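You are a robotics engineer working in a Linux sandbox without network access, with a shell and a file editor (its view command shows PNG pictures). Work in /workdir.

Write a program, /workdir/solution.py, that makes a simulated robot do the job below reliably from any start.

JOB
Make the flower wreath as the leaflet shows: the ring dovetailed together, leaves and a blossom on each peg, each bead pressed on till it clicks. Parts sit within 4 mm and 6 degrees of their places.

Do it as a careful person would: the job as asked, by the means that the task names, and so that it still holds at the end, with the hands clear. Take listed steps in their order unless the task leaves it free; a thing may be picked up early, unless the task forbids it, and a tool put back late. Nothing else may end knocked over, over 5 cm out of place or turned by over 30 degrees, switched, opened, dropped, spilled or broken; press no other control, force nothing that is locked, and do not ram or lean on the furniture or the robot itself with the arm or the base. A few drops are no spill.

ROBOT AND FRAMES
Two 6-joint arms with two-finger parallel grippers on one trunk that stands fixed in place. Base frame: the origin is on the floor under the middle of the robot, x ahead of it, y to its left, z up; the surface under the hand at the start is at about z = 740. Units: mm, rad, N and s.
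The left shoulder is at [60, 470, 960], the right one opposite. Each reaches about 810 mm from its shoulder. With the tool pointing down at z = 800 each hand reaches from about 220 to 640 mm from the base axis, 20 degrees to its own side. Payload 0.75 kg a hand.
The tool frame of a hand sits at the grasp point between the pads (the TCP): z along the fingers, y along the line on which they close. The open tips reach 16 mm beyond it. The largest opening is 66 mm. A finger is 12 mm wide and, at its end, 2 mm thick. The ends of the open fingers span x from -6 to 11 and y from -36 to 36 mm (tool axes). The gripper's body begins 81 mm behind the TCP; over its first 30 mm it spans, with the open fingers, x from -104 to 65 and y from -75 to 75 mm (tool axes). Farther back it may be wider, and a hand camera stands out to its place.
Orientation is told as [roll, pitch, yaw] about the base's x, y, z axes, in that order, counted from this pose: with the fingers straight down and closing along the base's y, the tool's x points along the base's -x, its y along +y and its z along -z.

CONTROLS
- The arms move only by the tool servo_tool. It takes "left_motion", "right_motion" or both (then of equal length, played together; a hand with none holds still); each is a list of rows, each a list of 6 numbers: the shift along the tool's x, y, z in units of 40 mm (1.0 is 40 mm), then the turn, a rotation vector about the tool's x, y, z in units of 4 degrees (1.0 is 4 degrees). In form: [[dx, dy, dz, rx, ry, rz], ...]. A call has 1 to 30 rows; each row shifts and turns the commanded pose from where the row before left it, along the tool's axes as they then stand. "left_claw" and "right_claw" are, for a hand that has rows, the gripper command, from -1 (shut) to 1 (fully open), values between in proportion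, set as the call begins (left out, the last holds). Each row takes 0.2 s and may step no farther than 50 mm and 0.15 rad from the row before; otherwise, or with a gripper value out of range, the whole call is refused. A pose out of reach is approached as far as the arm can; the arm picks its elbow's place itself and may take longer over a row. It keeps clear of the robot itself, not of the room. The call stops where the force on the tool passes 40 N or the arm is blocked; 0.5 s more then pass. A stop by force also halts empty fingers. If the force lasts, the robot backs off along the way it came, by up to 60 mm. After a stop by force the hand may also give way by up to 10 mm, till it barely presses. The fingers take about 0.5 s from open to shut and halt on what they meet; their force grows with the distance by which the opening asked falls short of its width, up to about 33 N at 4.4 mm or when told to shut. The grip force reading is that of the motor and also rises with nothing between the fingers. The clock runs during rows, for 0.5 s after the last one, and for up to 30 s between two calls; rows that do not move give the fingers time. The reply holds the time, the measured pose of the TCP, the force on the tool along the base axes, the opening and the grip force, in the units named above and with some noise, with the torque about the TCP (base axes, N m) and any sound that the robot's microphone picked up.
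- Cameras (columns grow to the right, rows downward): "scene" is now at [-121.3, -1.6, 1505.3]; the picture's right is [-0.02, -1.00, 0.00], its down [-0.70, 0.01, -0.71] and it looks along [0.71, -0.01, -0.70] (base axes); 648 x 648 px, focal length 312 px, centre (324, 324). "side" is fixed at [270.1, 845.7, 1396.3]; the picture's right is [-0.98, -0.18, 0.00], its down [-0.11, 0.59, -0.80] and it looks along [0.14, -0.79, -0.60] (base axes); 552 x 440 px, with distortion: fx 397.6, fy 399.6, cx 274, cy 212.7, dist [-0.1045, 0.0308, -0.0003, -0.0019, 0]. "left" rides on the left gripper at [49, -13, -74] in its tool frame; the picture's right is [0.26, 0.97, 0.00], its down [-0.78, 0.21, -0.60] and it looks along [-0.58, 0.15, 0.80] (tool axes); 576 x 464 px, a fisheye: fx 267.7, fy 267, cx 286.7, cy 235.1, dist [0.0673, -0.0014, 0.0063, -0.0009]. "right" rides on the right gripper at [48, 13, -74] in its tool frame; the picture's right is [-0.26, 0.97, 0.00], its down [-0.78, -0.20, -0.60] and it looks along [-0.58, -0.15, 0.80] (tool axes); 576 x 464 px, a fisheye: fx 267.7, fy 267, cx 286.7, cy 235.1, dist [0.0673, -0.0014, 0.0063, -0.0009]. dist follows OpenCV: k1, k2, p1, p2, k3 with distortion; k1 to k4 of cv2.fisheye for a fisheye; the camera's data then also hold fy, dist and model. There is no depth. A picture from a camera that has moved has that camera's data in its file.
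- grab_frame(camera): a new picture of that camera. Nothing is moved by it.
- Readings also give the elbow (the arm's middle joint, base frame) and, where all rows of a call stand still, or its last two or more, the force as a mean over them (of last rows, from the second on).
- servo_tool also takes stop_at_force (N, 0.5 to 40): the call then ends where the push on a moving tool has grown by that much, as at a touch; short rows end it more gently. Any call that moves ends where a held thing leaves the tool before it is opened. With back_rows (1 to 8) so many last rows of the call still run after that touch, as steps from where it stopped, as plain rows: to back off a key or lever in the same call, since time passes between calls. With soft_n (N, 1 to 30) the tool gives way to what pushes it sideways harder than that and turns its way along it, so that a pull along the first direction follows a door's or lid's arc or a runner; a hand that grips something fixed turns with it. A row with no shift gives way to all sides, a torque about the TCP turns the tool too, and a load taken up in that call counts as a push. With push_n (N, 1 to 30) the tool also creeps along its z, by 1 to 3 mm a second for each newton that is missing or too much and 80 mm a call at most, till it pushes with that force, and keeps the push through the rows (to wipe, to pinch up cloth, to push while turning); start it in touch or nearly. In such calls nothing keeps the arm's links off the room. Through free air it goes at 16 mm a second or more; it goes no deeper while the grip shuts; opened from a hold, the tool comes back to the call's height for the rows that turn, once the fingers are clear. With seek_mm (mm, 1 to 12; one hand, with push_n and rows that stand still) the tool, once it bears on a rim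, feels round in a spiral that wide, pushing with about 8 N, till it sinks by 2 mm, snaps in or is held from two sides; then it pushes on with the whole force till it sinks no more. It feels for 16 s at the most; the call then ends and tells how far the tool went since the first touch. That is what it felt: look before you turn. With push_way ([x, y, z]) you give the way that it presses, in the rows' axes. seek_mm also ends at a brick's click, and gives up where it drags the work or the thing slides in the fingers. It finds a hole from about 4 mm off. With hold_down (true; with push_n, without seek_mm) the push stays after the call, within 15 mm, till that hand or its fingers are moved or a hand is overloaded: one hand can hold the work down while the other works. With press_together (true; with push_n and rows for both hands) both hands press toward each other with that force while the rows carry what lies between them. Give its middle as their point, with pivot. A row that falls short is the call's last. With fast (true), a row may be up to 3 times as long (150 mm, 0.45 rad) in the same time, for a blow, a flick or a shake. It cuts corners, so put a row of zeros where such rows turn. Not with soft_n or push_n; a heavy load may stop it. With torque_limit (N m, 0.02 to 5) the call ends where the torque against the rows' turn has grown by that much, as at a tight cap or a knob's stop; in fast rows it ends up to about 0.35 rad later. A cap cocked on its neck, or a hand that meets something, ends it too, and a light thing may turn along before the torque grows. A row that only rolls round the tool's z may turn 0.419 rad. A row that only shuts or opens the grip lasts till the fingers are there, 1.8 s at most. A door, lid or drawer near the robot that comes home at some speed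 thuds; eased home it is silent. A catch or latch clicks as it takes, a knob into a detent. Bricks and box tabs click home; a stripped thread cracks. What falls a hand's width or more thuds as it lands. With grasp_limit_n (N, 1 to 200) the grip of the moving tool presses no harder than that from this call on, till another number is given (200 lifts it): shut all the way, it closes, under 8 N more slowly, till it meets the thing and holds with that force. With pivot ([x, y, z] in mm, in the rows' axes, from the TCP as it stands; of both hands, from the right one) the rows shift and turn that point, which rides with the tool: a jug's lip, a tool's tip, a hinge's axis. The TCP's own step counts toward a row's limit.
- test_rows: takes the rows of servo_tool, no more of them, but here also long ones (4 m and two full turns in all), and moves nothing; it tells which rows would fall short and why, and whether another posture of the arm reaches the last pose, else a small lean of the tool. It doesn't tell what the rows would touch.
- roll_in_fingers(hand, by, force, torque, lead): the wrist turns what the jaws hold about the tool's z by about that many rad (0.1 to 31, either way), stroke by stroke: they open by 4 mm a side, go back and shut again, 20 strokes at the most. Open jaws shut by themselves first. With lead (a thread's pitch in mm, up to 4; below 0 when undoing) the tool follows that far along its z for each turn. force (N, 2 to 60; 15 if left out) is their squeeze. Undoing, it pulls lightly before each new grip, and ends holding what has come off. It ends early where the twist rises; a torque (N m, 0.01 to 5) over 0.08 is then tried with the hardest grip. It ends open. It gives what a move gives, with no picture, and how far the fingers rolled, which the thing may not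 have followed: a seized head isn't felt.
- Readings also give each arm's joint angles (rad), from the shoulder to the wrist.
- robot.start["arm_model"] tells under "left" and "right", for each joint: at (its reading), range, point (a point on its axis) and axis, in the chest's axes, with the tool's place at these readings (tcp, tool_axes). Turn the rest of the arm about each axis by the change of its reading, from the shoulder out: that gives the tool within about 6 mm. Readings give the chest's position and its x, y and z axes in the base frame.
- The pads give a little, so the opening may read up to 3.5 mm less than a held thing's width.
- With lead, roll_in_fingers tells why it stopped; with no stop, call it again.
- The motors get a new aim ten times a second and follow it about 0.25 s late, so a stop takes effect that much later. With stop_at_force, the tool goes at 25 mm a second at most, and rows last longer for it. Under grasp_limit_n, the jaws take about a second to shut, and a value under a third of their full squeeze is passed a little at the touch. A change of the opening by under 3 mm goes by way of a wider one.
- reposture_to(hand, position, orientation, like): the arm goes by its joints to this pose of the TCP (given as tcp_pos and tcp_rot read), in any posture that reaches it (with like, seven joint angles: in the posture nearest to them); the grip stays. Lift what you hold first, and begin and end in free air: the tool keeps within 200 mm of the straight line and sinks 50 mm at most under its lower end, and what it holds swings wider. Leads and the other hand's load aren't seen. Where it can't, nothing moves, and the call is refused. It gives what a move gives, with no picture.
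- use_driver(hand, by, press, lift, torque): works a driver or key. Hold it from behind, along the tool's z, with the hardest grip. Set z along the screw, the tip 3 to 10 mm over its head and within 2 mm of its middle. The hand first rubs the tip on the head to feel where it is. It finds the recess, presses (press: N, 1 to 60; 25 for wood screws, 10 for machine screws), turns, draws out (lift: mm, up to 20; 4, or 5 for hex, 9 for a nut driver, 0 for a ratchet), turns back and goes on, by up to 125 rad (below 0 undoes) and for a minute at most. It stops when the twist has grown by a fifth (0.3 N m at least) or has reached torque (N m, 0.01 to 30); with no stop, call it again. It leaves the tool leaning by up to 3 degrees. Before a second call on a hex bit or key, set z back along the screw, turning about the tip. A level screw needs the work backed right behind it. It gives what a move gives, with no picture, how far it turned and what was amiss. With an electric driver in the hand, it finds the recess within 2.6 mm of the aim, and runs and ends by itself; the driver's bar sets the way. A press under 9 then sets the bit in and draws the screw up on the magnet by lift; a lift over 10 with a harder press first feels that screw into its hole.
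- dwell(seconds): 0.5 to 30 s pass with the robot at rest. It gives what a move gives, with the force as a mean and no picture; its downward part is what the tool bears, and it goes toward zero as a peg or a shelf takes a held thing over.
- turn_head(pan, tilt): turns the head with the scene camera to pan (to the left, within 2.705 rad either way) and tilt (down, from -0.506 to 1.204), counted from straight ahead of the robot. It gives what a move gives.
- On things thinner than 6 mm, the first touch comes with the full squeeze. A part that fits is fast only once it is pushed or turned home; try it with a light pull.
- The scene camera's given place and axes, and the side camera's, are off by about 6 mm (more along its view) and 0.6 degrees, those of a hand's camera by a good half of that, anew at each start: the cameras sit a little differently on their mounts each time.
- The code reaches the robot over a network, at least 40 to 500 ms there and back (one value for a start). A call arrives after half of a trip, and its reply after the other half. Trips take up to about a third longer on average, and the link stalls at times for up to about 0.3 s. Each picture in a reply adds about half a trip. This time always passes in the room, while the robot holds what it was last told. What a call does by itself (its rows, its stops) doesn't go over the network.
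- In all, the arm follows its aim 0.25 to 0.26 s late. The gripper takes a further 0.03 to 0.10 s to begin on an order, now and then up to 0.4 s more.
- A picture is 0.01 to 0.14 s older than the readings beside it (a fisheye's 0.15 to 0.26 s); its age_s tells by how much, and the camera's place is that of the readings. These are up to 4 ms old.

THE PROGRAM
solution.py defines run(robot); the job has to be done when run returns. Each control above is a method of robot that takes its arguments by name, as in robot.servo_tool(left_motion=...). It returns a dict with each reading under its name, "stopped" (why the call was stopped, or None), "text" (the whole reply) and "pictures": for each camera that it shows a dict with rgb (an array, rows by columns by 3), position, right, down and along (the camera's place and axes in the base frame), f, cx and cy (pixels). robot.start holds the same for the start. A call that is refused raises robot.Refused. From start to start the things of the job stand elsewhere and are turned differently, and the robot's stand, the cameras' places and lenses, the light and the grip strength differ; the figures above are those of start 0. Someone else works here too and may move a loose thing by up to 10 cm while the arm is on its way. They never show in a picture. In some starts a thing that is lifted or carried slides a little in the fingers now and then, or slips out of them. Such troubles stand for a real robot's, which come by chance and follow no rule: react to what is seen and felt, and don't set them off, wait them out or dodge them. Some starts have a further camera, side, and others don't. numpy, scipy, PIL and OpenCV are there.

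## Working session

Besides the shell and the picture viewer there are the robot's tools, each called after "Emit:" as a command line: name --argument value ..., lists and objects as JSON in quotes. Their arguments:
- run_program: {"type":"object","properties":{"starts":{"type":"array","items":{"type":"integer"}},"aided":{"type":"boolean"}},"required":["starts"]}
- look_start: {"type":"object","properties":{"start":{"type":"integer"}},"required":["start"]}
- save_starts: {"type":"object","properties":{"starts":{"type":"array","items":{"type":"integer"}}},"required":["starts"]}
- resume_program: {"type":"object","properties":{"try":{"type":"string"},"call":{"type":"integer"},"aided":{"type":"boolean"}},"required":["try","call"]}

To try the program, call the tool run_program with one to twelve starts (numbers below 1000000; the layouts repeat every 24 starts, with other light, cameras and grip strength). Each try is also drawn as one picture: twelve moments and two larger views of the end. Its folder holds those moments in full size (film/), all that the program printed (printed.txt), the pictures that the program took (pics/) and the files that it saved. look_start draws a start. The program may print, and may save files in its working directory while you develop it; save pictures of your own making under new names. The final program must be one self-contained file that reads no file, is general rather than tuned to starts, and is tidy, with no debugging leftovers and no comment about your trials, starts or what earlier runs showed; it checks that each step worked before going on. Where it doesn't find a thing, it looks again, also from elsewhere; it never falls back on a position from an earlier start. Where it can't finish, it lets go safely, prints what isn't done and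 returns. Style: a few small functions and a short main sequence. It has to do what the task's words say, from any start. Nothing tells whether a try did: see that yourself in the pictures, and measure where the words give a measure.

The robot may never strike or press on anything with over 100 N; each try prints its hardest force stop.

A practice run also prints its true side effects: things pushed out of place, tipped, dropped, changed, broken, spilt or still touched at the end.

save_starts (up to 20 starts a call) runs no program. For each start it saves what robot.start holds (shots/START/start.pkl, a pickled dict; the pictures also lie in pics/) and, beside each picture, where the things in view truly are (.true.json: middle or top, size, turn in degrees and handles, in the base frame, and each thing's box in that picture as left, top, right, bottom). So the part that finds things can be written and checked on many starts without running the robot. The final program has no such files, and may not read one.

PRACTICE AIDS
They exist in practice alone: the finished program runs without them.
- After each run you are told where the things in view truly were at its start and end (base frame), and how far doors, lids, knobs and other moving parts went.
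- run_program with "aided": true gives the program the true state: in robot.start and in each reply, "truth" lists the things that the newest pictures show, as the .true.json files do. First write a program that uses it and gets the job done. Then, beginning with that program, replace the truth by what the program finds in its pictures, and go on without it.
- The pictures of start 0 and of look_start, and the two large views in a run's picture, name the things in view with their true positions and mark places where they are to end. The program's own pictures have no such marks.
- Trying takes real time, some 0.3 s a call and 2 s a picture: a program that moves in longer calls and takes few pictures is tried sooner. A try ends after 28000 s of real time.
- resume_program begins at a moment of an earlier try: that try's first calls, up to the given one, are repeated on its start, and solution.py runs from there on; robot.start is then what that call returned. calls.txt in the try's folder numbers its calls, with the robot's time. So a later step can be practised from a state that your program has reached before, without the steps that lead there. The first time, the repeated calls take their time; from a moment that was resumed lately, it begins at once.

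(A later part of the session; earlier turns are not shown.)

```bash
cd /workdir && cat src/d_*.py src/e_*.py
```

```text
# --------------------------------------------------------------------------------- arms

UPPER_ARM, FOREARM, WRIST = np.array([59.55, 0, 300]), 300, 199.75
STRAIGHT = np.arctan2(UPPER_ARM[0], UPPER_ARM[2])
DOWN = np.diag([-1.0, 1, -1, 1])
TIPS = pose((4.3, 0, 15.55))
LOWEST, HIGHEST = np.array([(-1.5, -0.8, 0.42, -2.9, 0.35, -2.9), (1.5, 1.19, 2.7, 2.9, 2.1, 2.9)])
SPARE = np.array([0.3, 0.03, 0.12, 0.13, 0.08, 0.13])


class Trouble(Exception):
    """A step did not work out."""


class Lost(Trouble):
    """A thing is not where it was thought to be."""

    def __init__(self, thing):
        super().__init__(f"the {thing.kind} does not show where it was")
        self.thing = thing


def chain(q):
    """The tool's pose, seen from the shoulder, at these joint angles."""
    return (about("z", q[0]) @ about("y", q[1]) @ pose(UPPER_ARM, (0, q[2], 0)) @ about("z", q[3])
            @ pose(FOREARM * UP, (0, q[4], 0)) @ pose(WRIST * UP, q[5] * UP))


def unchain(T):
    """The joint angles for one pose of the tool or for many."""
    x, y, z = (T[..., :3, 3] - WRIST * T[..., :3, 2]).T
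    upper = norm(UPPER_ARM)
    bend = np.arccos(np.clip((x * x + y * y + z * z - upper ** 2 - FOREARM ** 2) / (2 * upper * FOREARM), -1, 1))
    swing = np.arctan2(y, x)
    lean = np.arctan2(np.hypot(x, y), z) - np.arctan2(FOREARM * np.sin(bend), upper + FOREARM * np.cos(bend))
    along = at_height(polar(np.sin(lean + bend), swing), 0) + np.multiply.outer(np.cos(lean + bend), UP)
    across = at_height(polar(1, swing + pi / 2), 0)
    R = np.stack([np.cross(across, along), across, along], -2) @ T[..., :3, :3]
    return np.stack([swing, lean - STRAIGHT, bend + STRAIGHT, np.arctan2(R[..., 1, 2], R[..., 0, 2]),
                     tilt_of(R), np.arctan2(R[..., 2, 1], -R[..., 2, 0])], -1)


def loads(q):
    """The part of its greatest load that each joint bears."""
    _, shoulder, elbow, roll, wrist, _ = q.T
    out, up = np.sin(shoulder + elbow), np.cos(shoulder + elbow)
    return np.stack([0 * out, np.sin(shoulder + STRAIGHT), out, out * np.sin(roll) * np.sin(wrist),
                     out * np.cos(roll) * np.cos(wrist) + up * np.sin(wrist), 0 * out], -1)


def friction(q):
    """By how much the command leads each joint when that turns backward, and when forward."""
    middle = np.array([0, -16 - 16 * loads(q)[1], -4, -0.5, 0, 0])
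    play = np.array([2.9, 16 + 5 * loads(q)[1], 6, 2.3, 3.7, 3.4])
    return np.array([middle - play, middle + play]) / 1000


def both_fingers(points, opening):
    return [(points + (0, opening / 2, 0)) * (1, side, 1) for side in (1, -1)]


class Head:
    """The scene camera and the errors of its given pose."""

    def __init__(self, robot, belief):
        self.robot, self.errors, self.cast, self.read = robot, np.zeros(6), np.zeros(2), None
        belief.add(self, spread(6, 10, 0.7, 0.7))

    def correct(self, change):
        self.errors += change

    def eye(self):
        return stepped(self.read, self.errors)

    def slopes(self):
        return np.eye(6)

    def view(self):
        picture = self.robot.grab_frame(camera="scene")["pictures"]["scene"]
        self.read = camera_pose(picture)
        return View(picture, self.eye(), self.cast)


class Arm:
    """An arm with its camera. The hand's frame lies between the finger tips.

    The errors are six each of: joint offsets, sag, base pose, hand pose, and a rest that
    changes with the posture.
    """
    REST = spread(0.9, 0.9, 0.25, 0.25)
    DOUBT = np.diag(np.r_[[0.06 ** 2] * 6, [0.02 ** 2] * 6, np.diag(spread(5, 5, 0.5, 0.5)),
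                          np.diag(spread(1.5, 1.5, 0.4, 0.4)), np.diag(REST)])

    def __init__(self, robot, belief, side):
        self.robot, self.belief, self.side, self.sign = robot, belief, side, 1 if side == "left" else -1
        self.shoulder = pose((60, 470 * self.sign, 960))
        self.errors, self.cast, self.held, self.parked = np.zeros(30), np.zeros(2), None, False
        belief.add(self, self.DOUBT)
        tool = self.tool_in(robot.start)
        self.given_mount = inv(tool) @ camera_pose(robot.start["pictures"][side])
        self.mount = inv(TIPS) @ self.given_mount
        self.q = self.command = unchain(inv(self.shoulder) @ tool)
        self.trim, self.opening = np.zeros((2, 6)), robot.start[side + "_gripper_width"]

    def correct(self, change):
        self.errors += change

    def hand(self, q=None, errors=None):
        """The hand's true pose at these joint readings."""
        q = self.q if q is None else q
        offset, sag, base, tool, rest = (self.errors if errors is None else errors).reshape(5, 6)
        return stepped(stepped(self.shoulder, base) @ chain(q + offset + sag * loads(q)) @ TIPS, tool + rest)

    def joints_for(self, hands):
        offset, sag, base, tool, rest = self.errors.reshape(5, 6)
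        q = unchain(inv(stepped(self.shoulder, base)) @ hands @ inv(stepped(TIPS, tool + rest))) - offset
        return q - sag * loads(q - sag * loads(q))

    def strain(self, hands):
        """How awkward these poses are for the arm; infinite where it does not reach."""
        q = self.joints_for(hands)
        q[:, 2] += min(0, self.errors[2] + self.errors[8] + 0.05)
        room = np.minimum(q - LOWEST, HIGHEST - q)
        nearness = np.exp(-room.clip(0) / (0.1, 0.05, 0.3, 0.15, 0.15, 0.15))
        return np.where(room.min(1) > 0, nearness @ (1, 2, 5, 1, 2, 1), np.inf)

    def reaches(self, hand):
        q = self.joints_for(hand)
        return (q > LOWEST - SPARE).all() and (q < HIGHEST + SPARE).all()

    def eye(self):
        return self.hand() @ self.mount

    def slopes(self):
        """The camera's step for a unit of each error."""
        hand = self.hand()
        steps = [step_to(hand, self.hand(errors=self.errors + change)) for change in 1e-3 * np.eye(30)]
        return adjoint(inv(self.mount)) @ np.transpose(steps) * 1e3

    def tool_in(self, reply):
        roll, pitch, yaw = reply[self.side + "_tcp_rot"]
        return pose(reply[self.side + "_tcp_pos"], yaw * UP) @ about("y", pitch) @ about("x", roll) @ DOWN

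    def note(self, tool):
        """Takes in a new reading of the tool's pose."""
        q = unchain(inv(self.shoulder) @ tool)
        kept = np.exp(-norm(q - self.q) / 0.8)
        self.errors[24:] *= kept
        self.belief.fade(self.span[24:], kept, self.REST)
        self.q = q

    def view(self):
        picture = self.robot.grab_frame(camera=self.side)["pictures"][self.side]
        self.note(camera_pose(picture) @ inv(self.given_mount))
        return View(picture, self.eye(), self.cast)

    def hide_hand(self, view):
        view.blind[int(0.86 * len(view.blind)):] = 1
        for points in both_fingers(FINGER, self.opening) + both_fingers(KNUCKLE, self.opening):
            between = np.vstack([np.linspace(a, b, 6) for a, b in itertools.combinations(points, 2)])
            hull = cv2.convexHull(np.int32(view.pixels(between, self.hand())))
            cv2.fillPoly(view.blind, [hull], 1)
            cv2.polylines(view.blind, [hull], True, 1, 5)

    def find_fingers(self, view):
        """Measures how the camera sits on the hand, from where it shows the finger tips."""
        tips, hand = [Lump(points, "black") for points in both_fingers(TIP, self.opening)], self.hand()
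        prior = adjoint(self.mount) @ spread(3, 3, 0.35, 0.35) @ adjoint(self.mount).T
        guesses = [hand @ pose((x, y, 0)) for x in range(-12, 13, 3) for y in range(-9, 10, 3)]
        fit = max((Fit(view, tips, hand, prior, guess=guess) for guess in guesses), key=lambda fit: fit.hits)
        if fit.share > 0.45:
            self.mount = inv(fit.T) @ view.T
        return fit.share > 0.45

    def reposture(self, q):
        """Goes by the joints through free air. The commanded pose is known afresh after that."""
        tool = self.shoulder @ chain(q)
        R = tool @ DOWN
        angles = [np.arctan2(R[2, 1], R[2, 2]), -np.arcsin(R[2, 0]), yaw_of(R)]
        like = np.insert(q * (-self.sign, 1, 1, -self.sign, 1, -self.sign), 2, 0)
        self.robot.reposture_to(hand=self.side, position=tool[:3, 3].tolist(),
                                orientation=np.array(angles).tolist(), like=like.tolist())
        self.command = q
        self.send([q])

    def send(self, commands, opening=None):
        """Plays these commanded joint angles, one a row. Gives the text of the replies."""
        claw = {} if opening is None else {self.side + "_claw": float(np.clip(opening / 33 - 1, -1, 1))}
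        text, self.parked = "", False
        for first in range(0, len(commands), 30):
            poses = [chain(q) for q in [self.command, *commands[first:first + 30]]]
            rows = [step_to(a, b) / np.repeat([40, radians(4)], 3) for a, b in zip(poses, poses[1:])]
            reply = self.robot.servo_tool(**{self.side + "_motion": np.array(rows).tolist()}, **claw)
            self.command, self.opening = commands[:first + 30][-1], reply[self.side + "_gripper_width"]
            self.note(self.tool_in(reply))
            text += reply["text"]
            if reply["stopped"] or "out of reach" in text:
                self.command = self.q
                raise Trouble(f"the {self.side} arm stopped: {reply['stopped'] or 'out of reach'}")
        return text

    def follow(self, path, opening=None, rest=2, free=True):
        """Goes through these joint readings, with the command ahead of each joint by its friction.

        What a move through free air falls short by goes into the friction's trim.
        """
        rows, reached = [self.command], self.q
        for q in np.clip(path, LOWEST - SPARE, HIGHEST + SPARE):
            backward, forward = friction(q) + self.trim
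            way = np.tanh((q - reached) / 0.0007)
            command = q + (forward + backward + way * (forward - backward)) / 2
            step = step_to(chain(rows[-1]), chain(command))
            count = 1 + int(max(norm(step[:3]) / 45, norm(step[3:]) / 0.135))
            rows.extend(np.linspace(rows[-1], command, count + 1)[1:])
            reached = np.clip(reached, command - forward, command - backward)
        text = self.send(rows[1:] + rows[-1:] * rest, opening)
        if free:
            self.trim += (0.15 + np.outer((-0.05, 0.05), way)) * (abs(way) > 0.9) * np.clip(q - self.q, -0.006, 0.006)
            self.trim -= 0.02 * (self.trim - self.trim.mean(0))
        return text

    def glide(self, hand, pace=15, **options):
        """Moves the hand in a straight line, by pace mm a row."""
        start = self.hand()
        step = step_to(start, hand)
        shares = np.linspace(0, 1, 2 + int(max(norm(step[:3]), 200 * norm(step[3:])) / pace))[1:]
        return self.follow([self.joints_for(stepped(start, step * share)) for share in shares], **options)

    def grip(self, opening):
        """Moves the fingers alone."""
        self.send([self.command] * 3, opening)
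# --------------------------------------------------------------------- where things are

class Belief:
    """One Kalman filter over the small errors of all that is estimated."""

    def __init__(self):
        self.P, self.nodes = np.zeros((0, 0)), []

    def add(self, node, covariance):
        node.span = np.arange(len(covariance)) + len(self.P)
        self.P = np.pad(self.P, (0, len(covariance)))
        self.nodes.append(node)
        self.loosen(node.span, covariance)

    def loosen(self, span, covariance):
        self.P[np.ix_(span, span)] += covariance

    def fade(self, span, kept, covariance):
        """Keeps a share of these errors and draws the remainder anew."""
        self.P[span] *= kept
        self.P[:, span] *= kept
        self.loosen(span, (1 - kept ** 2) * covariance)

    def rows(self, *terms):
        """The matrix that sums up (node, slopes) terms."""
        H = np.zeros((6, len(self.P)))
        for node, slopes in terms:
            H[:, node.span] += slopes
        return H

    def replace(self, span, H):
        """From now on these errors stand for H times the errors."""
        self.P[span] = H @ self.P
        self.P[:, span] = self.P @ H.T

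    def learn(self, H, weight, pull, noise=0):
        """Takes in a measurement of H times the errors, given in information form."""
        gain = self.P @ H.T @ inv(np.eye(6) + weight @ (H @ self.P @ H.T + noise))
        self.P -= gain @ weight @ (H @ self.P)
        self.P = (self.P + self.P.T) / 2
        for node in self.nodes:
            node.correct(gain[node.span] @ pull)


class Thing:
    """Something on the table. While an arm holds it, T counts from that arm's hand."""

    def __init__(self, kind, T):
        self.kind, self.T, self.solids, self.holder = kind, T, SHAPES[kind], None
        self.detours, self.clicked = 0, False
        self.size = norm(self.solids[0].outline, axis=1).max()

    def correct(self, change):
        self.T = stepped(self.T, change)

    @property
    def pose(self):
        return self.holder.hand() @ self.T if self.holder else self.T

    @property
    def at(self):
        return self.pose[:3, 3]

    def sits(self, seat):
        """Whether it rests in this place, and a bead only once it has clicked."""
        off = inv(seat) @ self.T
        if self.kind == "bead":
            return self.clicked and not self.holder
        period = 2 * pi / len(spins(self.kind))
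        twist = abs((yaw_of(off) + period / 2) % period - period / 2)
        return not self.holder and norm(off[:2, 3]) < 3.5 and abs(off[2, 3]) < 2.4 and max(tilt_of(off), twist) < 0.08


UNKNOWN = spread(60, 4, 6, 30)
NUDGE = spread(1.5, 0.7, 1, 1.5)


class World:
    """The things on the table, and the cameras that keep track of them."""

    def __init__(self, robot):
        self.robot, self.belief = robot, Belief()
        self.head = Head(robot, self.belief)
        self.arms = [Arm(robot, self.belief, side) for side in ("left", "right")]
        self.boards, self.parts, self.fixtures = [], [], []
        self.middle, self.closed_ring = np.zeros(2), {}

    def of_kind(self, kind):
        return [thing for thing in self.boards + self.parts + self.fixtures if thing.kind == kind]

    def ground(self, points, parts=()):
        """The height of table, mat, tray or one of these parts under the points."""
        heights = [TABLE + (board.solids[0].beside(apply(inv(board.T), points)) < 5) * board.solids[0].high
                   for board in self.boards]
        heights += [(solid.beside(apply(inv(part.T), points)) < 0) * (part.at[2] + solid.high)
                    for part in parts for solid in part.solids if type(solid) is Plate and solid.hue]
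        return np.max(heights, axis=0)

    def seen_from(self, camera, thing):
        """How the errors shift the thing against the camera."""
        terms = [] if thing.holder else [(camera, -adjoint(inv(thing.T) @ camera.eye()) @ camera.slopes())]
        return self.belief.rows((thing, np.eye(6)), *terms)

    def spot(self, thing, T, camera):
        """Forgets where the thing was: the camera shows it about at T."""
        thing.T = T
        self.belief.fade(thing.span, 0, UNKNOWN)
        sight = unit(apply(inv(T), camera.eye()[:3, 3]))
        blur = spread(2.5, 2.5, 90, 6)
        blur[:3, :3] += np.outer(sight, sight) * 1e4
        self.belief.learn(self.seen_from(camera, thing), inv(blur), np.zeros(6))

    def level(self, thing, z, doubt=0.3):
        """The thing is known to lie flat at this height."""
        weight = inv(spread(1e4, doubt, doubt / 2, 1e4))
        self.belief.learn(self.belief.rows((thing, np.eye(6))), weight, weight @ step_to(thing.T, flat(thing.T, z)))

    def shake(self, things, covariance):
        """The things may have moved as one body, about the first of them."""
        slopes = np.vstack([adjoint(inv(thing.T) @ things[0].T) for thing in things])
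        self.belief.loosen(np.concatenate([thing.span for thing in things]), slopes @ covariance @ slopes.T)

    def attach(self, thing, arm):
        self.belief.replace(thing.span, self.seen_from(arm, thing))
        thing.T, thing.holder, arm.held = inv(arm.hand()) @ thing.T, arm, thing
        self.shake([thing], spread(1.5, 1, 3, 3))

    def detach(self, arm):
        thing = arm.held
        thing.T, thing.holder, arm.held = thing.pose, None, None
        self.inherit(thing, arm)

    def inherit(self, thing, camera):
        """The thing's pose was known against the camera alone, so it takes on the camera's errors."""
        slopes = adjoint(inv(thing.T) @ camera.eye()) @ camera.slopes()
        self.belief.replace(thing.span, self.belief.rows((thing, np.eye(6)), (camera, slopes)))

    def look(self, arm, *wanted):
        """Takes a picture with the hand and gives the things that it shows. The wanted are sought harder."""
        view = arm.view()
        arm.hide_hand(view)
        return self.study(arm, view, wanted)

    def expect(self, arm, thing):
        seen = self.look(arm, thing)
        if thing not in seen:
            raise Lost(thing)
        return seen

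    def ring(self):
        """The segments that are joined to the bow on the mat, by their numbers round the ring."""
        bow = self.of_kind("bow")[0]
        if self.closed_ring or not bow.sits(flat(bow.T, MAT)):
            return self.closed_ring
        ring = {0: bow}
        for way, k in itertools.product((1, -1), range(1, 6)):
            before = ring.get(way * (k - 1) % 6)
            for segment in self.of_kind("segment"):
                if before and segment.sits(flat(before.T @ round_ring(way * pi / 3), MAT)):
                    ring[way * k % 6] = segment
        if len(ring) == 6 and max(tilt_of(segment.T) for segment in ring.values()) < 0.045:
            self.closed_ring = ring
        return ring if len(ring) > 1 or norm(apply(bow.T, (-RING, 0, 0))[:2] - self.middle) < 15 else {}

    def stacks(self):
        """For each number round the ring, the segment and the parts that sit on it, from below."""
        stacks = {}
        for k, segment in self.ring().items():
            stacks[k] = sorted((thing for thing in self.parts if norm(thing.at[:2] - segment.at[:2]) < 6),
                               key=lambda thing: LAYERS[thing.kind])
            while stacks[k][1:] and not stacks[k][-1].sits(segment.T @ SEATS[stacks[k][-1].kind]):
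                stacks[k].pop()
        return stacks

    def wreath(self):
        """The parts that sit in their places, by kind and number."""
        return {(thing.kind, k): thing for k, stack in self.stacks().items() for thing in stack}

    def jolt(self):
        """A touch may have shifted the wreath, each of its parts, and what the hands hold."""
        stacks = list(self.stacks().values())
        if stacks:
            self.shake(sum(stacks, []), spread(0.8, 0, 0, 0.4))
        for stack in stacks:
            self.shake(stack, spread(0.3, 0.02, 0.02, 0.4))
            for thing in stack[1:]:
                self.shake([thing], spread(0.1, 0.02, 0.02, 0.4))
        for arm in self.arms:
            if arm.held:
                self.shake([arm.held], spread(0.2, 0.3, 1.5, 0.3))

    def study(self, camera, view, wanted=()):
        """Measures the things in a picture, the nearest first. Gives those that it found."""
        self.hide_leaflet(view)
        eye, seen = view.T[:3, 3], set()
        things = sorted(self.parts + self.boards, key=lambda thing: (thing in self.boards, norm(thing.at - eye)))
        things = [thing for thing in things if thing in wanted or unit(eye - thing.at)[2] > 0.4]
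        beads = {thing for thing in wanted if thing.kind == "bead" and not thing.holder}
        for thing in things + things:
            if thing not in seen | beads and self.measure(thing, camera, view):
                seen.add(thing)
        seen |= {thing for thing in set(wanted) - seen - beads if self.measure(thing, camera, view, spread(10, 4, 7, 20))}
        return seen | {bead for bead in beads if self.measure_bead(bead, camera, view)}

    def hide_leaflet(self, view):
        for leaflet in self.of_kind("leaflet"):
            cv2.fillPoly(view.blind, [np.int32(view.pixels(at_height(leaflet.solids[0].rim * 0.86, 0), leaflet.T))], 1)

    def covers(self, thing):
        """The solids that may hide the thing, with their poses."""
        at = thing.at
        return [(solid, other.pose) for other in self.parts
                if other is not thing and norm(other.at - at) < thing.size + other.size + (90 if other.holder else 30)
                for solid in other.solids]

    def measure(self, thing, camera, view, slack=0):
        """Fits the thing to the picture and learns from that. slack is how far it may have moved."""
        view.T, T = camera.eye(), thing.pose
        shown = view.shows(view.pixels(at_height(thing.solids[0].rim, 0), T)).mean()
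        if shown < 0.15:
            return False
        H = self.seen_from(camera, thing)
        doubt = H @ self.belief.P @ H.T + slack
        reach, guesses = 2.5 * np.sqrt(doubt[0, 0] + doubt[1, 1]), [None]
        if reach > 7 and thing.holder:
            guesses += [camera.hand() @ pose((0, 0, slide), (0, swing, 0)) @ thing.T
                        for slide in (0, 4) for swing in np.arange(-0.6, 0.7, 0.12)]
        elif reach > 7:
            twins = [other.at for other in self.of_kind(thing.kind) if other is not thing]
            if shown < 0.55 or not np.any(slack) and any(norm(at - T[:3, 3]) < 1.3 * reach for at in twins):
                return False
            guesses += [guess for score, guess in search(view, thing.kind, T[:2, 3] - reach, T[:2, 3] + reach, T[2, 3], 2)
                        if score > 0.2 and all(norm(at - guess[:3, 3]) > 12 for at in twins)]
        fit = max((Fit(view, thing.solids, T, doubt + NUDGE, self.covers(thing), guess) for guess in guesses),
                  key=lambda fit: fit.merit)
        if fit.share < 0.6 or fit.hits < 18:
            return False
        noise = spread(1.5, 3, 0.7, 0.4) if thing in self.boards else spread(0.15, 0.25, 0.4, 0.15)
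        if thing.kind == "bead":
            sight = apply(inv(T), view.T[:3, 3]) / 5
            noise = spread(0.3, 0.3, 60, 60) + np.pad(np.outer(sight, sight), (0, 3))
        surprise = fit.step @ fit.weight @ solve(np.eye(6) + (doubt + noise) @ fit.weight, fit.step)
        self.belief.loosen(thing.span, slack + NUDGE * (surprise > 30))
        self.belief.learn(H, fit.weight, fit.pull, noise)
        return True

    def measure_bead(self, bead, camera, view):
        """Finds a loose bead afresh, and which way up it lies. What it rests on gives its height."""
        view.T, at, covers = camera.eye(), bead.at, self.covers(bead)
        eye, twins = view.T[:3, 3], [other.at for other in self.of_kind("bead") if other is not bead]
        places = [T for score, T in search(view, "bead", at[:2] - 30, at[:2] + 30, at[2], 3)
                  if score > 0.3 and all(norm(twin - T[:3, 3]) > min(10, norm(at - T[:3, 3])) for twin in twins)]
        if not places:
            return False
        place = min(places, key=lambda T: norm(T[:3, 3] - at))
        place = stepped(place, Fit(view, [BEAD], place, spread(6, 6, 0.1, 0.1), covers).step)
        fits = [Fit(view, bead.solids, place @ lie, spread(4, 4, 1 + 9 * (tilt_of(lie) > 0), 1), covers, place @ lie)
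                for lie in BEAD_LIES]
        fit = max(fits, key=lambda fit: fit.merit + 4 * (fit is fits[0]))
        if fit.merit < 15:
            return False
        axis = UP if fit is fits[0] else bead.T[:3, 2] if fit.T[:3, 2] @ bead.T[:3, 2] > 0.97 else fit.T[:3, 2]
        tilt = np.arccos(axis[2])
        at, flats = fit.T[:3, 3], [part for part in self.parts if not part.holder]
        for _ in range(2):
            at = eye + (at - eye) * (self.ground(at[None], flats)[0] + bead_height(tilt) - eye[2]) / (at - eye)[2]
        bead.T = pose(at, np.arctan2(axis[1], axis[0]) * UP) @ about("y", tilt)
        self.belief.fade(bead.span, 0, spread(0.5, 0.5, 1, 1))
        self.inherit(bead, camera)
        return True

    def survey(self):
        """Finds the mat, the trays, the leaflet and the parts with the head camera."""
        view = self.head.view()
        table = view.pixels(at_height(grid((300, -700), (680, 700), 8), TABLE))
        view.cast = self.head.cast = np.median(chroma(sample(view.rgb, table[:, np.r_[:12, -12:0]])), (0, 1)) - HUES["table"]
        self.enter(view, "mat", 1, self.boards)
        self.enter(view, "tray", 2, self.boards)
        view.cast = self.head.cast = self.felt_colour(view)
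        back = self.boards[0].at[:2] + (240, 0)
        foot = search(view, "foot", back - (40, 150), back + (60, 150), TABLE, 1)[0][1]
        self.fixtures.append(Thing("leaflet", foot @ pose((-20, 0, 0), (0, -pi / 3, 0)) @ pose((150, 0, 0))))
        self.hide_leaflet(view)
        for kind in SETS:
            self.enter(view, kind, SETS[kind], self.parts)
        for thing in self.boards:
            self.level(thing, TABLE)
        for thing in self.parts:
            if thing.kind in SYMMETRY:
                self.level(thing, RESTING[thing.kind])

    def mark_stands(self):
        """Adds to the trays the stands under the felt parts and the row of stands for the beads."""
        for tray in self.of_kind("tray"):
            places = [apply(inv(tray.T), thing.at)[:2] for thing in self.parts if thing.kind in SYMMETRY]
            places += [(x, 124) for x in range(-120, 121, 60) if tray.at[1] > self.boards[0].at[1]]
            tray.solids = tray.solids + [Plate(disc(7, at), 10, 24) for at in places if abs(at[1]) < 150]

    def enter(self, view, kind, count, group):
        for score, T in search(view, kind, *AREA[kind in ("mat", "tray")], RESTING[kind], count):
            thing = Thing(kind, T)
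            thing.score = score
            self.belief.add(thing, UNKNOWN)
            self.spot(thing, T, self.head)
            group.append(thing)

    def felt_colour(self, view):
        points = at_height(grid((-100, -90), (100, 90), 6), 10).reshape(-1, 3)
        pixels = np.vstack([view.pixels(points, tray.T) for tray in self.of_kind("tray")])
        colours = chroma(sample(view.rgb, pixels[view.shows(pixels)]))
        return np.median(colours[norm(colours - np.median(colours, 0), axis=1) < 0.12], 0)
```

```bash
cd /workdir && cat src/f_*.py
```

```text
# ----------------------------------------------------------------------------- planning

# Where a part can be held: a frame whose x runs from finger to finger, the width there, and a penalty.
HOLDS = {
    "bow": [(raised(round_ring(radians(angle)), 3), 42, abs(angle) / 30) for angle in (-12, 12, -22, 22)],
    "segment": [(raised(round_ring(radians(angle)), 3), 42, abs(angle) / 30) for angle in (0, -11, 11, -22, 22)]
               + [(pose((0, 0, 16), k * pi / 4 * UP), 6, 20) for k in range(4)],
    "leaf": [(pose((0, 0, 0.5), pi / 2 * UP), 20.4, 0)]
            + [(pose((x, 0, 0.5), pi / 2 * UP), 44.5, 0.7) for x in (-27, 27)]
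            + [(pose((30.9 * x, 8.4 * y, 0.5), -0.48 * x * y * UP), 36.3, 2) for x in (-1, 1) for y in (-1, 1)],
    "bead": [(pose((0, 0, -2.5), (k + 4) * pi / 8 * UP), 16, 0) for k in range(8)],
    **{hue: [(spin @ pose((2.5, 0, -0.3)), 50, 0) for spin in spins(hue)] for hue in BLOSSOM_ORDER},
}
LEANS = radians([-42, -32, -22, -11, 0, 11, 21, 30, 37])
FINGER_GAP = 4.5
DETOUR = 9
Move = collections.namedtuple("Move", "cost arm thing grasp width goal")


def tipped(thing, T):
    return thing.kind == "bead" and tilt_of(T) > 0.8


def grasps(thing, T, ground):
    """All grasps of a thing that lies at T: the hand's poses in its frame, the widths and the penalties."""
    frame, holds, found = np.eye(4), HOLDS[thing.kind], []
    if tipped(thing, T):
        frame, holds = about("y", -tilt_of(T)), holds[:1]
    for (hold, width, penalty), side, lean in itertools.product(holds, (-1, 1), LEANS):
        slant = np.sin(lean)
        lift = max(2.5 * abs(slant), min(0, ground - T[2, 3]) + 1 + 5 * abs(slant) - hold[2, 3])
        tips = pose((-4 * slant * (thing.kind in SYMMETRY), 0, lift), (0, lean, 0))
        found.append((frame @ hold @ about("z", side * pi / 2) @ tips @ DOWN, width, penalty + 4 * (lean - 0.15) ** 2))
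    return [np.array(column) for column in zip(*found)]


def hand_points(width):
    """Points on all that the fingers sweep as they shut on this width, and round the gripper's body."""
    finger = np.array([(x, y, -back) for back in (0, 4, 9, 15, 22, 30, 40, 55, 70)
                       for x in np.linspace(-5 - back / 3, 5 + back / 4, 4)
                       for y in (back / 10, FINGER_GAP + 1.7 + 0.45 * back)])
    body = [(x, y, z) for x, z, half in ((-112, -112, 30), (-90, -114, 30), (-35, -90, 80), (25, -90, 80),
                                         (60, -72, 30), (75, -86, 30)) for y in np.arange(-half, half + 1, 10)]
    return np.vstack(both_fingers(finger, width) + [body])


def clearance(world, points, things):
    """For each row of points, how near it comes to the table or one of the things. Height counts more."""
    room = 3 * (points[..., 2] - TABLE).min(1)
    low, high = points.min(1), points.max(1)
    for thing in things:
        near = norm(np.clip(thing.at, low, high) - thing.at, axis=1) < thing.size + 15
        if near.any():
            local = apply(inv(thing.T), points[near])
            for solid in thing.solids:
                distance = np.maximum(solid.beside(local), 3 * (local[..., 2] - solid.high))
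                room[near] = np.minimum(room[near], distance.min(1))
    return room


def effort(world, arm, thing, hands, widths, among=True):
    """What it costs to hold the thing with each of these hand poses; infinite where that cannot be done."""
    shape, hands = hands.shape[:-2], hands.reshape(-1, 4, 4)
    cost, widths = arm.strain(hands), np.broadcast_to(widths, shape).ravel()
    others = [other for other in world.boards + world.fixtures + world.parts if other is not thing]
    for width in set(widths[np.isfinite(cost)]) if among else ():
        alike = np.flatnonzero(np.isfinite(cost) & (widths == width))
        for some in np.array_split(alike, 1 + len(alike) // 1000):
            room = clearance(world, apply(hands[some], hand_points(width)), others)
            cost[some] += np.where(room > -1, 4 * np.exp(-room.clip(-1) / 1.2), np.inf)
    return cost.reshape(shape)


def blindness(world, thing, goals, hands):
    """For each goal and grasp of a segment, how badly the camera would show the joints to be made."""
    costs = np.zeros((len(goals), len(hands)))
    ring = [segment.at for segment in world.ring().values() if thing.solids[0] is BOARD and segment is not thing]
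    ahead = {way: apply(inv(hands), joint(way))[..., 0].mean(1) for way in (-1, 1)}
    for cost, goal in zip(costs, goals if ring else ()):
        ways = [way for way in (-1, 1) if norm(ring - (goal @ round_ring(way * pi / 3))[:3, 3], axis=1).min() < 12]
        if len(ways) == 1:
            cost += np.interp(ahead[ways[0]], (-30, -5, 5, 35, 52, 62), (14, 7, 0, 0.5, 3, 14))
        elif ways:
            cost += np.interp(np.maximum(*ahead.values()), (10, 30, 52, 62), (8, 1, 0, 14))
    return costs


def put_effort(world, arm, thing, turned, hands, widths, among):
    """What it costs to put the thing down, for each goal, each of its like turns and each grasp."""
    return (1.5 * effort(world, arm, thing, raised(turned, 2)[:, :, None] @ hands, widths, among)
            + blindness(world, thing, turned[:, 0], hands)[:, None])


def like_turns(thing, goals):
    """For each goal the poses that are as good."""
    places = np.array([pose(goal[:3, 3]) for goal in goals])[:, None]
    return places @ spins(thing.kind) @ inv(places) @ np.array(goals)[:, None]


def direct_moves(world, thing, goals, among=True):
    """For each goal the cheapest way to carry the thing there in one grasp.

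    With among the hand keeps clear of what lies about the goals now.
    """
    hands, widths, penalties = grasps(thing, thing.T, world.ground(thing.at[None])[0])
    turned = like_turns(thing, goals)
    costs = np.full((len(goals), 2, turned.shape[1], len(hands)), np.inf)
    for side, arm in enumerate(world.arms):
        pick = penalties + effort(world, arm, thing, thing.T @ hands, widths)
        good = np.isfinite(pick)
        if good.any():
            costs[:, side][..., good] = pick[good] + put_effort(world, arm, thing, turned, hands[good], widths[good], among)
    best = [np.unravel_index(cost.argmin(), cost.shape) for cost in costs]
    return [Move(cost.min(), world.arms[side], thing, hands[k], widths[k], goal[spin])
            for cost, goal, (side, spin, k) in zip(costs, turned, best)]


def free_spots(world, thing, for_long=False):
    """Level poses on the mat or a tray with room round the thing; for_long, clear of the ring's place too."""
    places = at_height(grid((326, -400), (660, 600), 22).reshape(-1, 2), TABLE)
    places[:, 2] = world.ground(places) - thing.solids[0].low
    yaws = np.arange(0, 2 * pi / len(spins(thing.kind)) - 0.01, pi / 6)
    spots = np.array([pose(at, yaw * UP) for at in places for yaw in yaws])
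    rim = thing.solids[0].rim[::5]
    points = apply(spots, at_height(np.vstack([disc(24), rim + 12 * unit(rim), rim / 2]), thing.solids[0].low))
    step = world.ground(points) - points[..., 2]
    others = [other for other in world.boards + world.fixtures + world.parts if other is not thing]
    good = (step[:, :16].min(1) > -1) & (step.max(1) < 1) & (points[:, 0, 2] > TABLE + 1)
    if for_long:
        good &= abs(norm(points[..., :2] - world.middle, axis=-1) - RING).min(1) > 38
    return spots[good][clearance(world, points[good] + 5 * UP, others) > 6]


def move_aside(world, thing, goals, for_long=False):
    """The cheapest move to a free spot from which the thing can go on to one of the goals."""
    spots = free_spots(world, thing, for_long)
    if tipped(thing, thing.T):
        return turn_bead(world, thing, spots)
    hands, widths, penalties = grasps(thing, np.eye(4), thing.solids[0].low)
    ends = {arm: penalties + put_effort(world, arm, thing, like_turns(thing, goals), hands, widths, not for_long).min((0, 1))
            for arm in world.arms}
    for among in (False, True):
        onward = [(ends[arm] + effort(world, arm, thing, spots[:, None] @ hands, widths, among)).min(1) for arm in ends]
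        moves = direct_moves(world, thing, spots, among)
        order = np.argsort(np.min(onward, axis=0).clip(0, 3 * DETOUR) + [move.cost / 2 for move in moves])
        spots = spots[order[:24]]
    return moves[order[0]]


def turn_bead(world, bead, spots):
    """The move that brings a tipped bead as near to upright as one grasp allows."""
    spots = spots[::1 + len(spots) // 40]
    moves = [move for tilt in (0.1, 0.3, 0.5, pi / 2, 2) if tilt < tilt_of(bead.T) + 0.3
             for move in direct_moves(world, bead, raised(spots, bead_height(tilt) - bead_height(0)) @ about("y", tilt))]
    return min(moves, key=lambda move: move.cost + 15 * tilt_of(move.goal))


def cheapest_pairing(costs):
    """For each column of a square table the row that it gets, so that the sum is least."""
    columns = range(len(costs))
    return min(itertools.permutations(columns), key=lambda rows: costs[rows, columns].sum())


def choose(world, things, places, k, blockers):
    """The one of these like things that should go to place k, when the others go to the other places."""
    costs = np.array([[min(move.cost, DETOUR) - (j == k) * (6 * (thing in blockers) - norm(thing.at[:2] - world.middle) / 200)
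                       for j, move in zip(places, direct_moves(world, thing, list(places.values()), False))]
                      for thing in things])
    return things[cheapest_pairing(costs)[list(places).index(k)]]


def nearest_spot(world, arm):
    """A free spot for what the arm holds, which it reaches with little effort."""
    thing = arm.held
    lie = about("y", tilt_of(thing.pose) * tipped(thing, thing.pose))
    spots = like_turns(thing, free_spots(world, thing) @ lie).reshape(-1, 4, 4)
    costs = arm.strain(spots @ inv(thing.T)) + norm(spots[:, :3, 3] - thing.at, axis=1) / 100
    some = np.argsort(costs)[:100]
    return spots[some[np.argmin(costs[some] + effort(world, arm, thing, raised(spots[some], 2) @ inv(thing.T), arm.opening))]]


def plan_ring(world):
    """The bow's pose that leaves the least awkward work, and the number of the place to fill last."""
    mat = world.of_kind("mat")[0]
    world.middle = apply(mat.T, (-40, np.clip(-mat.at[1], -8, 8), 0))[:2]
    places = [pose((*world.middle, MAT), radians(10 * k) * UP) @ pose((RING, 0, 0)) for k in range(36)]
    total = np.zeros(36)
    for kind in SETS:
        goals = [place @ SEATS[kind] for place in places]
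        costs = np.array([[min(move.cost, DETOUR) for move in direct_moves(world, thing, goals, False)]
                          for thing in world.of_kind(kind)])
        for turn in range(36):
            table = costs[:, (turn + 6 * np.array(PLACES[kind])) % 36]
            total[turn] += table[cheapest_pairing(table), range(len(table))].sum()
    bow = places[total.argmin()]
    hands, _, penalties = grasps(world.of_kind("segment")[0], np.eye(4), 0)
    return bow, min(PLACES["segment"], key=lambda k: (
        penalties + world.arms[0].strain(bow @ round_ring(k * pi / 3) @ hands)).min())


def gap_in(ring, k):
    """The pose that the neighbours ask of segment number k."""
    poses = [ring[(k + way) % 6].T @ round_ring(-way * pi / 3) for way in (-1, 1) if (k + way) % 6 in ring]
    return flat(stepped(poses[0], step_to(poses[0], poses[-1]) / 2), MAT)


def in_the_way(world, kind, goal, things):
    """Those of the things that lie on this place or where the fingers need room."""
    solid = SHAPES[kind][0]
    margin = solid.rim + 10 * solid.ways[:, [1, 0]] * (1, -1)
    points = apply(flat(goal, MAT), at_height(np.vstack([margin, solid.rim, solid.rim / 2]), 2))[None]
    return [thing for thing in things if clearance(world, points, [thing])[0] < 7]
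```

```bash
cd /workdir && cat src/g_*.py src/h_*.py
```

```text
# ----------------------------------------------------------------------------- handling

CARRY_HEIGHT = TABLE + 62


def headroom(world, arm, hand):
    """How far hand and load are above the height at which they pass over everything."""
    points = hand_points(60)
    if arm.held:
        points = np.vstack([points, apply(arm.held.T, at_height(arm.held.solids[0].rim, 0))])
    points = apply(hand, points)
    room = (points[:, 2] - CARRY_HEIGHT).min()
    for leaflet in world.of_kind("leaflet"):
        local = apply(inv(leaflet.T), points)
        room = min(room, (2 * local[:, 2] - 30 + 4 * np.maximum(0, abs(local[:, 1]) - 235)).min())
    return room


def travel(world, arm, hand, opening=None):
    """Goes up, over everything, and down to this pose or as near over it as is safe."""
    lack = -headroom(world, arm, arm.hand())
    start = arm.joints_for(raised(arm.hand(), max(0, lack)))
    end = np.clip(arm.joints_for(raised(hand, max(0, -headroom(world, arm, hand)))), LOWEST - SPARE, HIGHEST + SPARE)
    path = list(np.linspace(arm.q, start, 2 + int(lack / 20))[1:]) if lack > 5 else []
    for q in np.linspace(start, end, 2 + int(norm((end - start) * (14, 12, 10, 6, 8, 8))))[1:]:
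        for _ in range(2):
            q[1] += min(0, headroom(world, arm, arm.hand(q))) / norm(chain(q)[:2, 3])
        path.append(q)
    arm.follow(path, opening, rest=3)


def park(world, arm):
    """Takes the arm out to its own side, clear of the other arm and of the head's view."""
    if not arm.parked:
        hand = pose((330, 620 * arm.sign, 990)) @ DOWN
        if arm.hand()[2, 3] < 950:
            travel(world, arm, hand, 66)
        arm.reposture(arm.joints_for(hand))
        arm.parked = True


def make_way(world, arm):
    for other in world.arms:
        if other is not arm:
            park(world, other)


def viewpoint(arm, at, distance, heading):
    """A hand pose that shows the point well, turned as near to the heading as the arm allows; or None."""
    turns = list(itertools.product(np.arange(-pi, pi, pi / 12), (-0.3, 0, 0.3, 0.6, 0.9)))
    hands = np.array([pose(at, (heading + yaw) * UP) @ about("y", lean) @ DOWN @ pose((0.25 * distance - 20, 0, -distance))
                      for yaw, lean in turns])
    costs = arm.strain(hands) + [abs(yaw) + abs(lean - 0.1) for yaw, lean in turns]
    return hands[costs.argmin()] if np.isfinite(costs.min()) else None


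def get_bearings(world, arm):
    """Looks over the arm's side of the table, which also shows the errors of its readings."""
    make_way(world, arm)
    mat = world.of_kind("mat")[0]
    tray = max(world.of_kind("tray"), key=lambda tray: arm.sign * tray.at[1])
    landmark = world.of_kind("pink")[0] if arm.sign < 0 else max(world.of_kind("leaf"), key=lambda leaf: leaf.at[1])
    for heading in (0, 0.6, -0.6):
        travel(world, arm, viewpoint(arm, landmark.at, 170, heading), 66)
        view = arm.view()
        if arm.find_fingers(view):
            view.T = arm.eye()
            arm.hide_hand(view)
            view.cast = arm.cast = world.felt_colour(view)
            if landmark in world.study(arm, view, [landmark]):
                break
    else:
        raise Trouble(f"the {arm.side} camera shows nothing known")
    world.belief.loosen(arm.span, 0.01 * arm.DOUBT)
    for board, at, heading in ((tray, (-60, 100), 1.5), (tray, (100, 90), 0.3), (tray, (90, -90), -1.5),
                               (mat, (70, 50), -0.7), (mat, (-70, 30), -2)):
        hand = viewpoint(arm, apply(board.T, (at[0], at[1] * arm.sign, 10)), 110, heading * arm.sign)
        if hand is not None:
            travel(world, arm, hand)
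            world.look(arm)


def offset(arm, hand, points=((0, 0, 0),)):
    """How far these points of the hand lie beside and above their places in the pose given."""
    off = apply(arm.hand(), points) - apply(hand, points)
    return norm(off[:, :2], axis=1).max(), off[:, 2].mean()


def line_up(arm, hand, tolerance, points=((0, 0, 0),), free=True):
    """Comes down toward the pose in small steps, until the points are within the tolerance sideways."""
    lead = np.zeros(3)
    for turn in range(9):
        beside, above = offset(arm, hand, points)
        if beside < tolerance * (1 + turn / 12) and -1.5 < above < 2.5:
            break
        if turn > 1 or turn and not free:
            lead += 0.5 * (apply(hand, points) - apply(arm.hand(), points)).mean(0).clip(-2, 2) * (1, 1, 0)
        arm.glide(pose(lead) @ raised(hand, 0.4 * above if above > -1.5 else 2), pace=6, rest=1, free=free)
    return pose(lead)


def sink(arm, hand, slack=0.6, press=3):
    """Lowers the hand to the pose, aiming up to press mm deeper if it stays short. Gives the height left."""
    for extra in np.arange(0, press + 0.1, 1.5):
        arm.glide(raised(hand, -extra), pace=8, free=False)
        if offset(arm, hand)[1] < slack:
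            break
    return offset(arm, hand)[1]


def pick(world, move):
    """Grasps the thing and lifts it."""
    _, arm, thing, grasp, width, _ = move
    if not np.isfinite(move.cost):
        raise Trouble(f"no hand can get at a {thing.kind}")
    make_way(world, arm)
    planned = thing.T @ grasp
    travel(world, arm, planned, 66)
    world.expect(arm, thing)
    if norm(step_to(planned, thing.T @ grasp) * np.repeat([1, max(thing.size, 25)], 3)) > 8:
        raise Trouble(f"the {thing.kind} lies otherwise than planned")
    arm.glide(raised(thing.T @ grasp, 20), opening=max(width + 2 * FINGER_GAP, 40))
    world.expect(arm, thing)
    arm.glide(raised(thing.T @ grasp, 12), opening=width + 2 * FINGER_GAP, rest=0)
    line_up(arm, raised(thing.T @ grasp, 6), 1.5)
    if sink(arm, thing.T @ grasp) > 2.5:
        raise Trouble(f"the fingers do not get round the {thing.kind}")
    arm.grip(0)
    world.attach(thing, arm)
    if not width - 6 < arm.opening < width + 4:
        raise Trouble(f"the grasp of the {thing.kind} failed")
    arm.glide(raised(arm.hand(), 25), pace=8, rest=0)


def let_go(world, arm, goal):
    """Opens the fingers a little, draws the hand up and looks how the thing has come to rest."""
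    thing = arm.held
    world.jolt()
    world.detach(arm)
    world.shake([thing], spread(1.5, 2, 3, 3))
    arm.grip(arm.opening + 2 * FINGER_GAP + 2)
    arm.glide(raised(arm.hand(), 30), pace=10, rest=0)
    arm.glide(raised(arm.hand(), 20), opening=66)
    world.expect(arm, thing)
    if abs(thing.at[2] - goal[2, 3]) < 2.2 and tilt_of(thing.T) < 0.04:
        world.level(thing, goal[2, 3])


def hover(world, arm, goal, height):
    """Carries the held thing to this height over its goal, measuring on the way. Gives what showed."""
    thing = arm.held
    travel(world, arm, raised(goal(), height) @ inv(thing.T))
    world.shake([thing], spread(0.5, 0.5, 1, 1))
    seen = world.expect(arm, thing)
    if not arm.reaches(goal() @ inv(thing.T)):
        raise Trouble(f"the {thing.kind} is held so that its place is out of reach")
    arm.glide(raised(goal(), height) @ inv(thing.T))
    return seen | world.look(arm, thing)


def set_down(world, arm, goal):
    """Puts the held thing on a free spot."""
    thing, planned = arm.held, goal @ inv(arm.held.T)
    travel(world, arm, planned)
    world.look(arm, thing)
    hand = goal @ inv(thing.T) if arm.reaches(goal @ inv(thing.T)) else planned
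    arm.glide(raised(hand, 12), rest=0)
    line_up(arm, raised(hand, 5), 2.5)
    sink(arm, hand, 1)
    let_go(world, arm, goal)


def lay_down(world, move):
    pick(world, move)
    set_down(world, move.arm, move.goal)


def rise(arm, height):
    """Lifts the hand off what it touches, by about this much."""
    start = arm.hand()
    for extra in (1, 3, 5):
        arm.glide(raised(start, height + extra), free=False)
        if offset(arm, start)[1] > height - 1.5:
            break


def engage(world, arm, seat, entry, tolerance, points=((0, 0, 0),), free=True):
    """Gets these points of the held thing into what takes them, entry mm over their seat.

    A miss may swing the thing between the fingers. It swings back as it is seated, so the
    hand does not make up for that.
    """
    thing, first = arm.held, arm.held.T

    def target():
        held = apply(thing.T, points)
        swing = step_to(np.eye(4), thing.T @ inv(first))[4].clip(-0.08, 0.08)
        return seat() @ inv(thing.T) @ pose(held.mean(0), (0, swing, 0)) @ pose(-held.mean(0)), held

    for turn in range(10):
        hand, held = target()
        hand = pose(at_height(polar(tolerance * np.sqrt(max(0, turn - 1) / 2), 2.4 * turn), 0)) @ hand
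        if not arm.reaches(hand):
            break
        hand = line_up(arm, raised(hand, entry + 3), tolerance, held, free) @ raised(hand, entry - 3.5)
        for _ in range(2):
            sink(arm, hand, 1.3, 1.5)
            world.jolt()
            world.look(arm, thing)
            beside, above = offset(arm, *target())
            if above < entry - 2.2 and beside < 4:
                return
            if above > entry - 0.8 or beside > 4:
                break
            hand = raised(target()[0], entry - 5)
        rise(arm, max(3, entry + 4.5 - above))
        world.look(arm, thing)
    raise Trouble(f"the {thing.kind} does not go in")


def dovetail(world, arm, k):
    """Drops a segment into the joints of its neighbours, the one before the camera first."""
    thing, ring = arm.held, world.ring()
    ways = sorted((way for way in (-1, 1) if (k + way) % 6 in ring), key=lambda way: -apply(thing.T, joint(way))[0, 0])

    def seat(way, dip):
        asked = flat(ring[(k + way) % 6].T @ round_ring(-way * pi / 3), MAT)
        T = gap_in(ring, k) @ about("x", -way * dip * (len(ways) - 1))
        return pose((apply(asked, joint(way)) - apply(T, joint(way))).mean(0)) @ T

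    if hover(world, arm, lambda: seat(ways[0], 0.07), 18).isdisjoint(ring.values()):
        raise Lost(ring[(k + ways[0]) % 6])
    out = ways
    for _ in range(4):
        engage(world, arm, lambda: seat(out[0], 0.07 if out == ways else -0.07), 9, 0.5, joint(out[0]), free=out == ways)
        out = [way for way in ways if apply(thing.pose, joint(way))[:, 2].mean() > MAT + 7]
        if not out:
            break
    sink(arm, gap_in(ring, k) @ inv(thing.T), 1.5)
    let_go(world, arm, gap_in(ring, k))


def thread(world, arm, k, spin):
    """Slips a leaf spray, a blossom or a bead over a peg."""
    thing, segment = arm.held, world.ring()[k]
    entry = PEG_TOP - spin[2, 3] - thing.solids[0].low

    def seat():
        return flat(segment.T, MAT) @ spin

    if hover(world, arm, seat, entry + 8).isdisjoint(world.wreath().values()):
        raise Lost(segment)
    engage(world, arm, seat, entry - 1, 0.9)
    if thing.kind == "leaf":
        engage(world, arm, seat, 4, 0.6, free=False)
    if thing.kind == "bead":
        thing.clicked = press_home(world, arm)
    else:
        sink(arm, seat() @ inv(thing.T), 1.5)
    let_go(world, arm, seat())


def press_home(world, arm):
    """Bears down on the held bead, harder and harder. Tells whether it clicked."""
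    path = [arm.joints_for(raised(arm.hand(), -depth)) for depth in range(2, 56, 2)]
    clicked = any("click" in arm.follow(path[k:k + 3], free=False) for k in range(0, len(path), 3))
    arm.follow([arm.q], free=False)
    world.jolt()
    world.look(arm, arm.held)
    return clicked
# ------------------------------------------------------------------------------ the job

def seek(world, thing, camera, view, low, high):
    """Searches a picture for a lost thing. Tells whether there is a place where it may lie."""
    world.hide_leaflet(view)
    twins = [other.at for other in world.of_kind(thing.kind) if other is not thing]
    z = TABLE + 7 - thing.solids[0].low
    for score, T in search(view, thing.kind, low, high, z, SETS[thing.kind]):
        if score > (0.15 if thing.kind == "bow" else 0.33) and all(norm(at[:2] - T[:2, 3]) > 14 + thing.size / 5 for at in twins):
            world.spot(thing, T, camera)
            return True
    return False


def inspect(world, at, distance, heading=0.0):
    """Brings the nearer hand's camera over a point. Gives that arm."""
    arm = min(world.arms, key=lambda arm: norm(at - arm.shoulder[:3, 3]) + 100 * arm.parked)
    hand = viewpoint(arm, at, distance, heading)
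    if hand is None:
        raise Trouble("a part lies out of reach")
    make_way(world, arm)
    travel(world, arm, hand, 66)
    return arm


def find_again(world, thing):
    """Looks for a lost thing round where it was, then with the head, then with the hands all over the table."""
    sweep = list(at_height(grid((400, -480), (600, 560), 200).reshape(-1, 2), TABLE))
    last = np.r_[thing.at[:2], TABLE]
    for turn, at in enumerate([last, None, last, *sorted(sweep, key=lambda at: norm(at - last))]):
        if at is None:
            make_way(world, None)
            found = seek(world, thing, world.head, world.head.view(), *AREA[0])
        else:
            arm = inspect(world, at, 130, turn)
            view = arm.view()
            arm.hide_hand(view)
            if thing in world.study(arm, view, [thing]):
                return
            found = seek(world, thing, arm, view, at[:2] - 160, at[:2] + 160)
        if found and thing in world.look(inspect(world, thing.at, 70, turn), thing):
            return
    raise Trouble(f"a {thing.kind} is nowhere to be seen")


def recover(world, trouble):
    """Gets the hands free and clear after a mishap, and finds what has gone astray."""
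    lost = [trouble.thing] if isinstance(trouble, Lost) else []
    for arm in world.arms:
        thing = arm.held
        if not arm.parked:
            travel(world, arm, arm.hand())
            arm.reposture(arm.joints_for(raised(arm.hand(), 30)))
        if thing and arm.opening > 3:
            set_down(world, arm, nearest_spot(world, arm))
        elif thing:
            world.detach(arm)
            world.spot(thing, flat(thing.T, TABLE + 7 - thing.solids[0].low), arm)
            lost.append(thing)
    for thing in set(lost):
        find_again(world, thing)


def advance(world, kind, k, bow):
    """Does the next thing toward getting a part of this kind into place number k."""
    ring = world.ring()
    goal = bow if kind == "bow" else gap_in(ring, k) if kind == "segment" else flat(ring[k].T, MAT) @ SEATS[kind]
    wreath = world.wreath()
    loose = [thing for thing in world.parts if thing not in wreath.values()]
    blockers = in_the_way(world, kind, goal, loose)
    places = lambda kind: {j: (ring[0].T if k else bow) @ round_ring(j * pi / 3) @ SEATS[kind]
                           for j in PLACES[kind] if (kind, j) not in wreath}
    thing = choose(world, [thing for thing in loose if thing.kind == kind], places(kind), k, blockers)
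    for other in blockers:
        if other is not thing:
            return lay_down(world, move_aside(world, other, list(places(other.kind).values()), for_long=True))
    move = direct_moves(world, thing, [goal])[0]
    if tipped(thing, thing.T) or move.cost > DETOUR * (1 + thing.detours):
        thing.detours += not tipped(thing, thing.T)
        return lay_down(world, move_aside(world, thing, [goal]))
    pick(world, move)
    if kind == "bow":
        set_down(world, move.arm, goal)
    elif kind == "segment":
        dovetail(world, move.arm, k)
    else:
        thread(world, move.arm, k, SEATS[kind] @ inv(goal) @ move.goal)


def steps_left(world, last):
    """The places that are still empty, in the leaflet's order."""
    steps = [("bow", 0)] + [("segment", k) for k in (*range(1, last), *range(5, last - 1, -1))]
    steps += [(kind, k) for layer in (["leaf"] * 5, BLOSSOM_ORDER, ["bead"] * 5) for k, kind in enumerate(layer, 1)]
    wreath = world.wreath()
    return [step for step in steps if step not in wreath]


def run(robot):
    world = World(robot)
    make_way(world, None)
    robot.turn_head(pan=0.1, tilt=0.5)
    world.survey()
    for arm in world.arms[::-1]:
        get_bearings(world, arm)
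    world.mark_stands()
    bow, last = plan_ring(world)
    tries, trouble = collections.Counter(), None
    while (steps := steps_left(world, last)) and tries[steps[0]] < 14:
        tries[steps[0]] += 1
        try:
            if trouble:
                recover(world, trouble)
            else:
                advance(world, *steps[0], bow)
            trouble = None
        except Trouble as mishap:
            trouble = mishap
    make_way(world, None)
```

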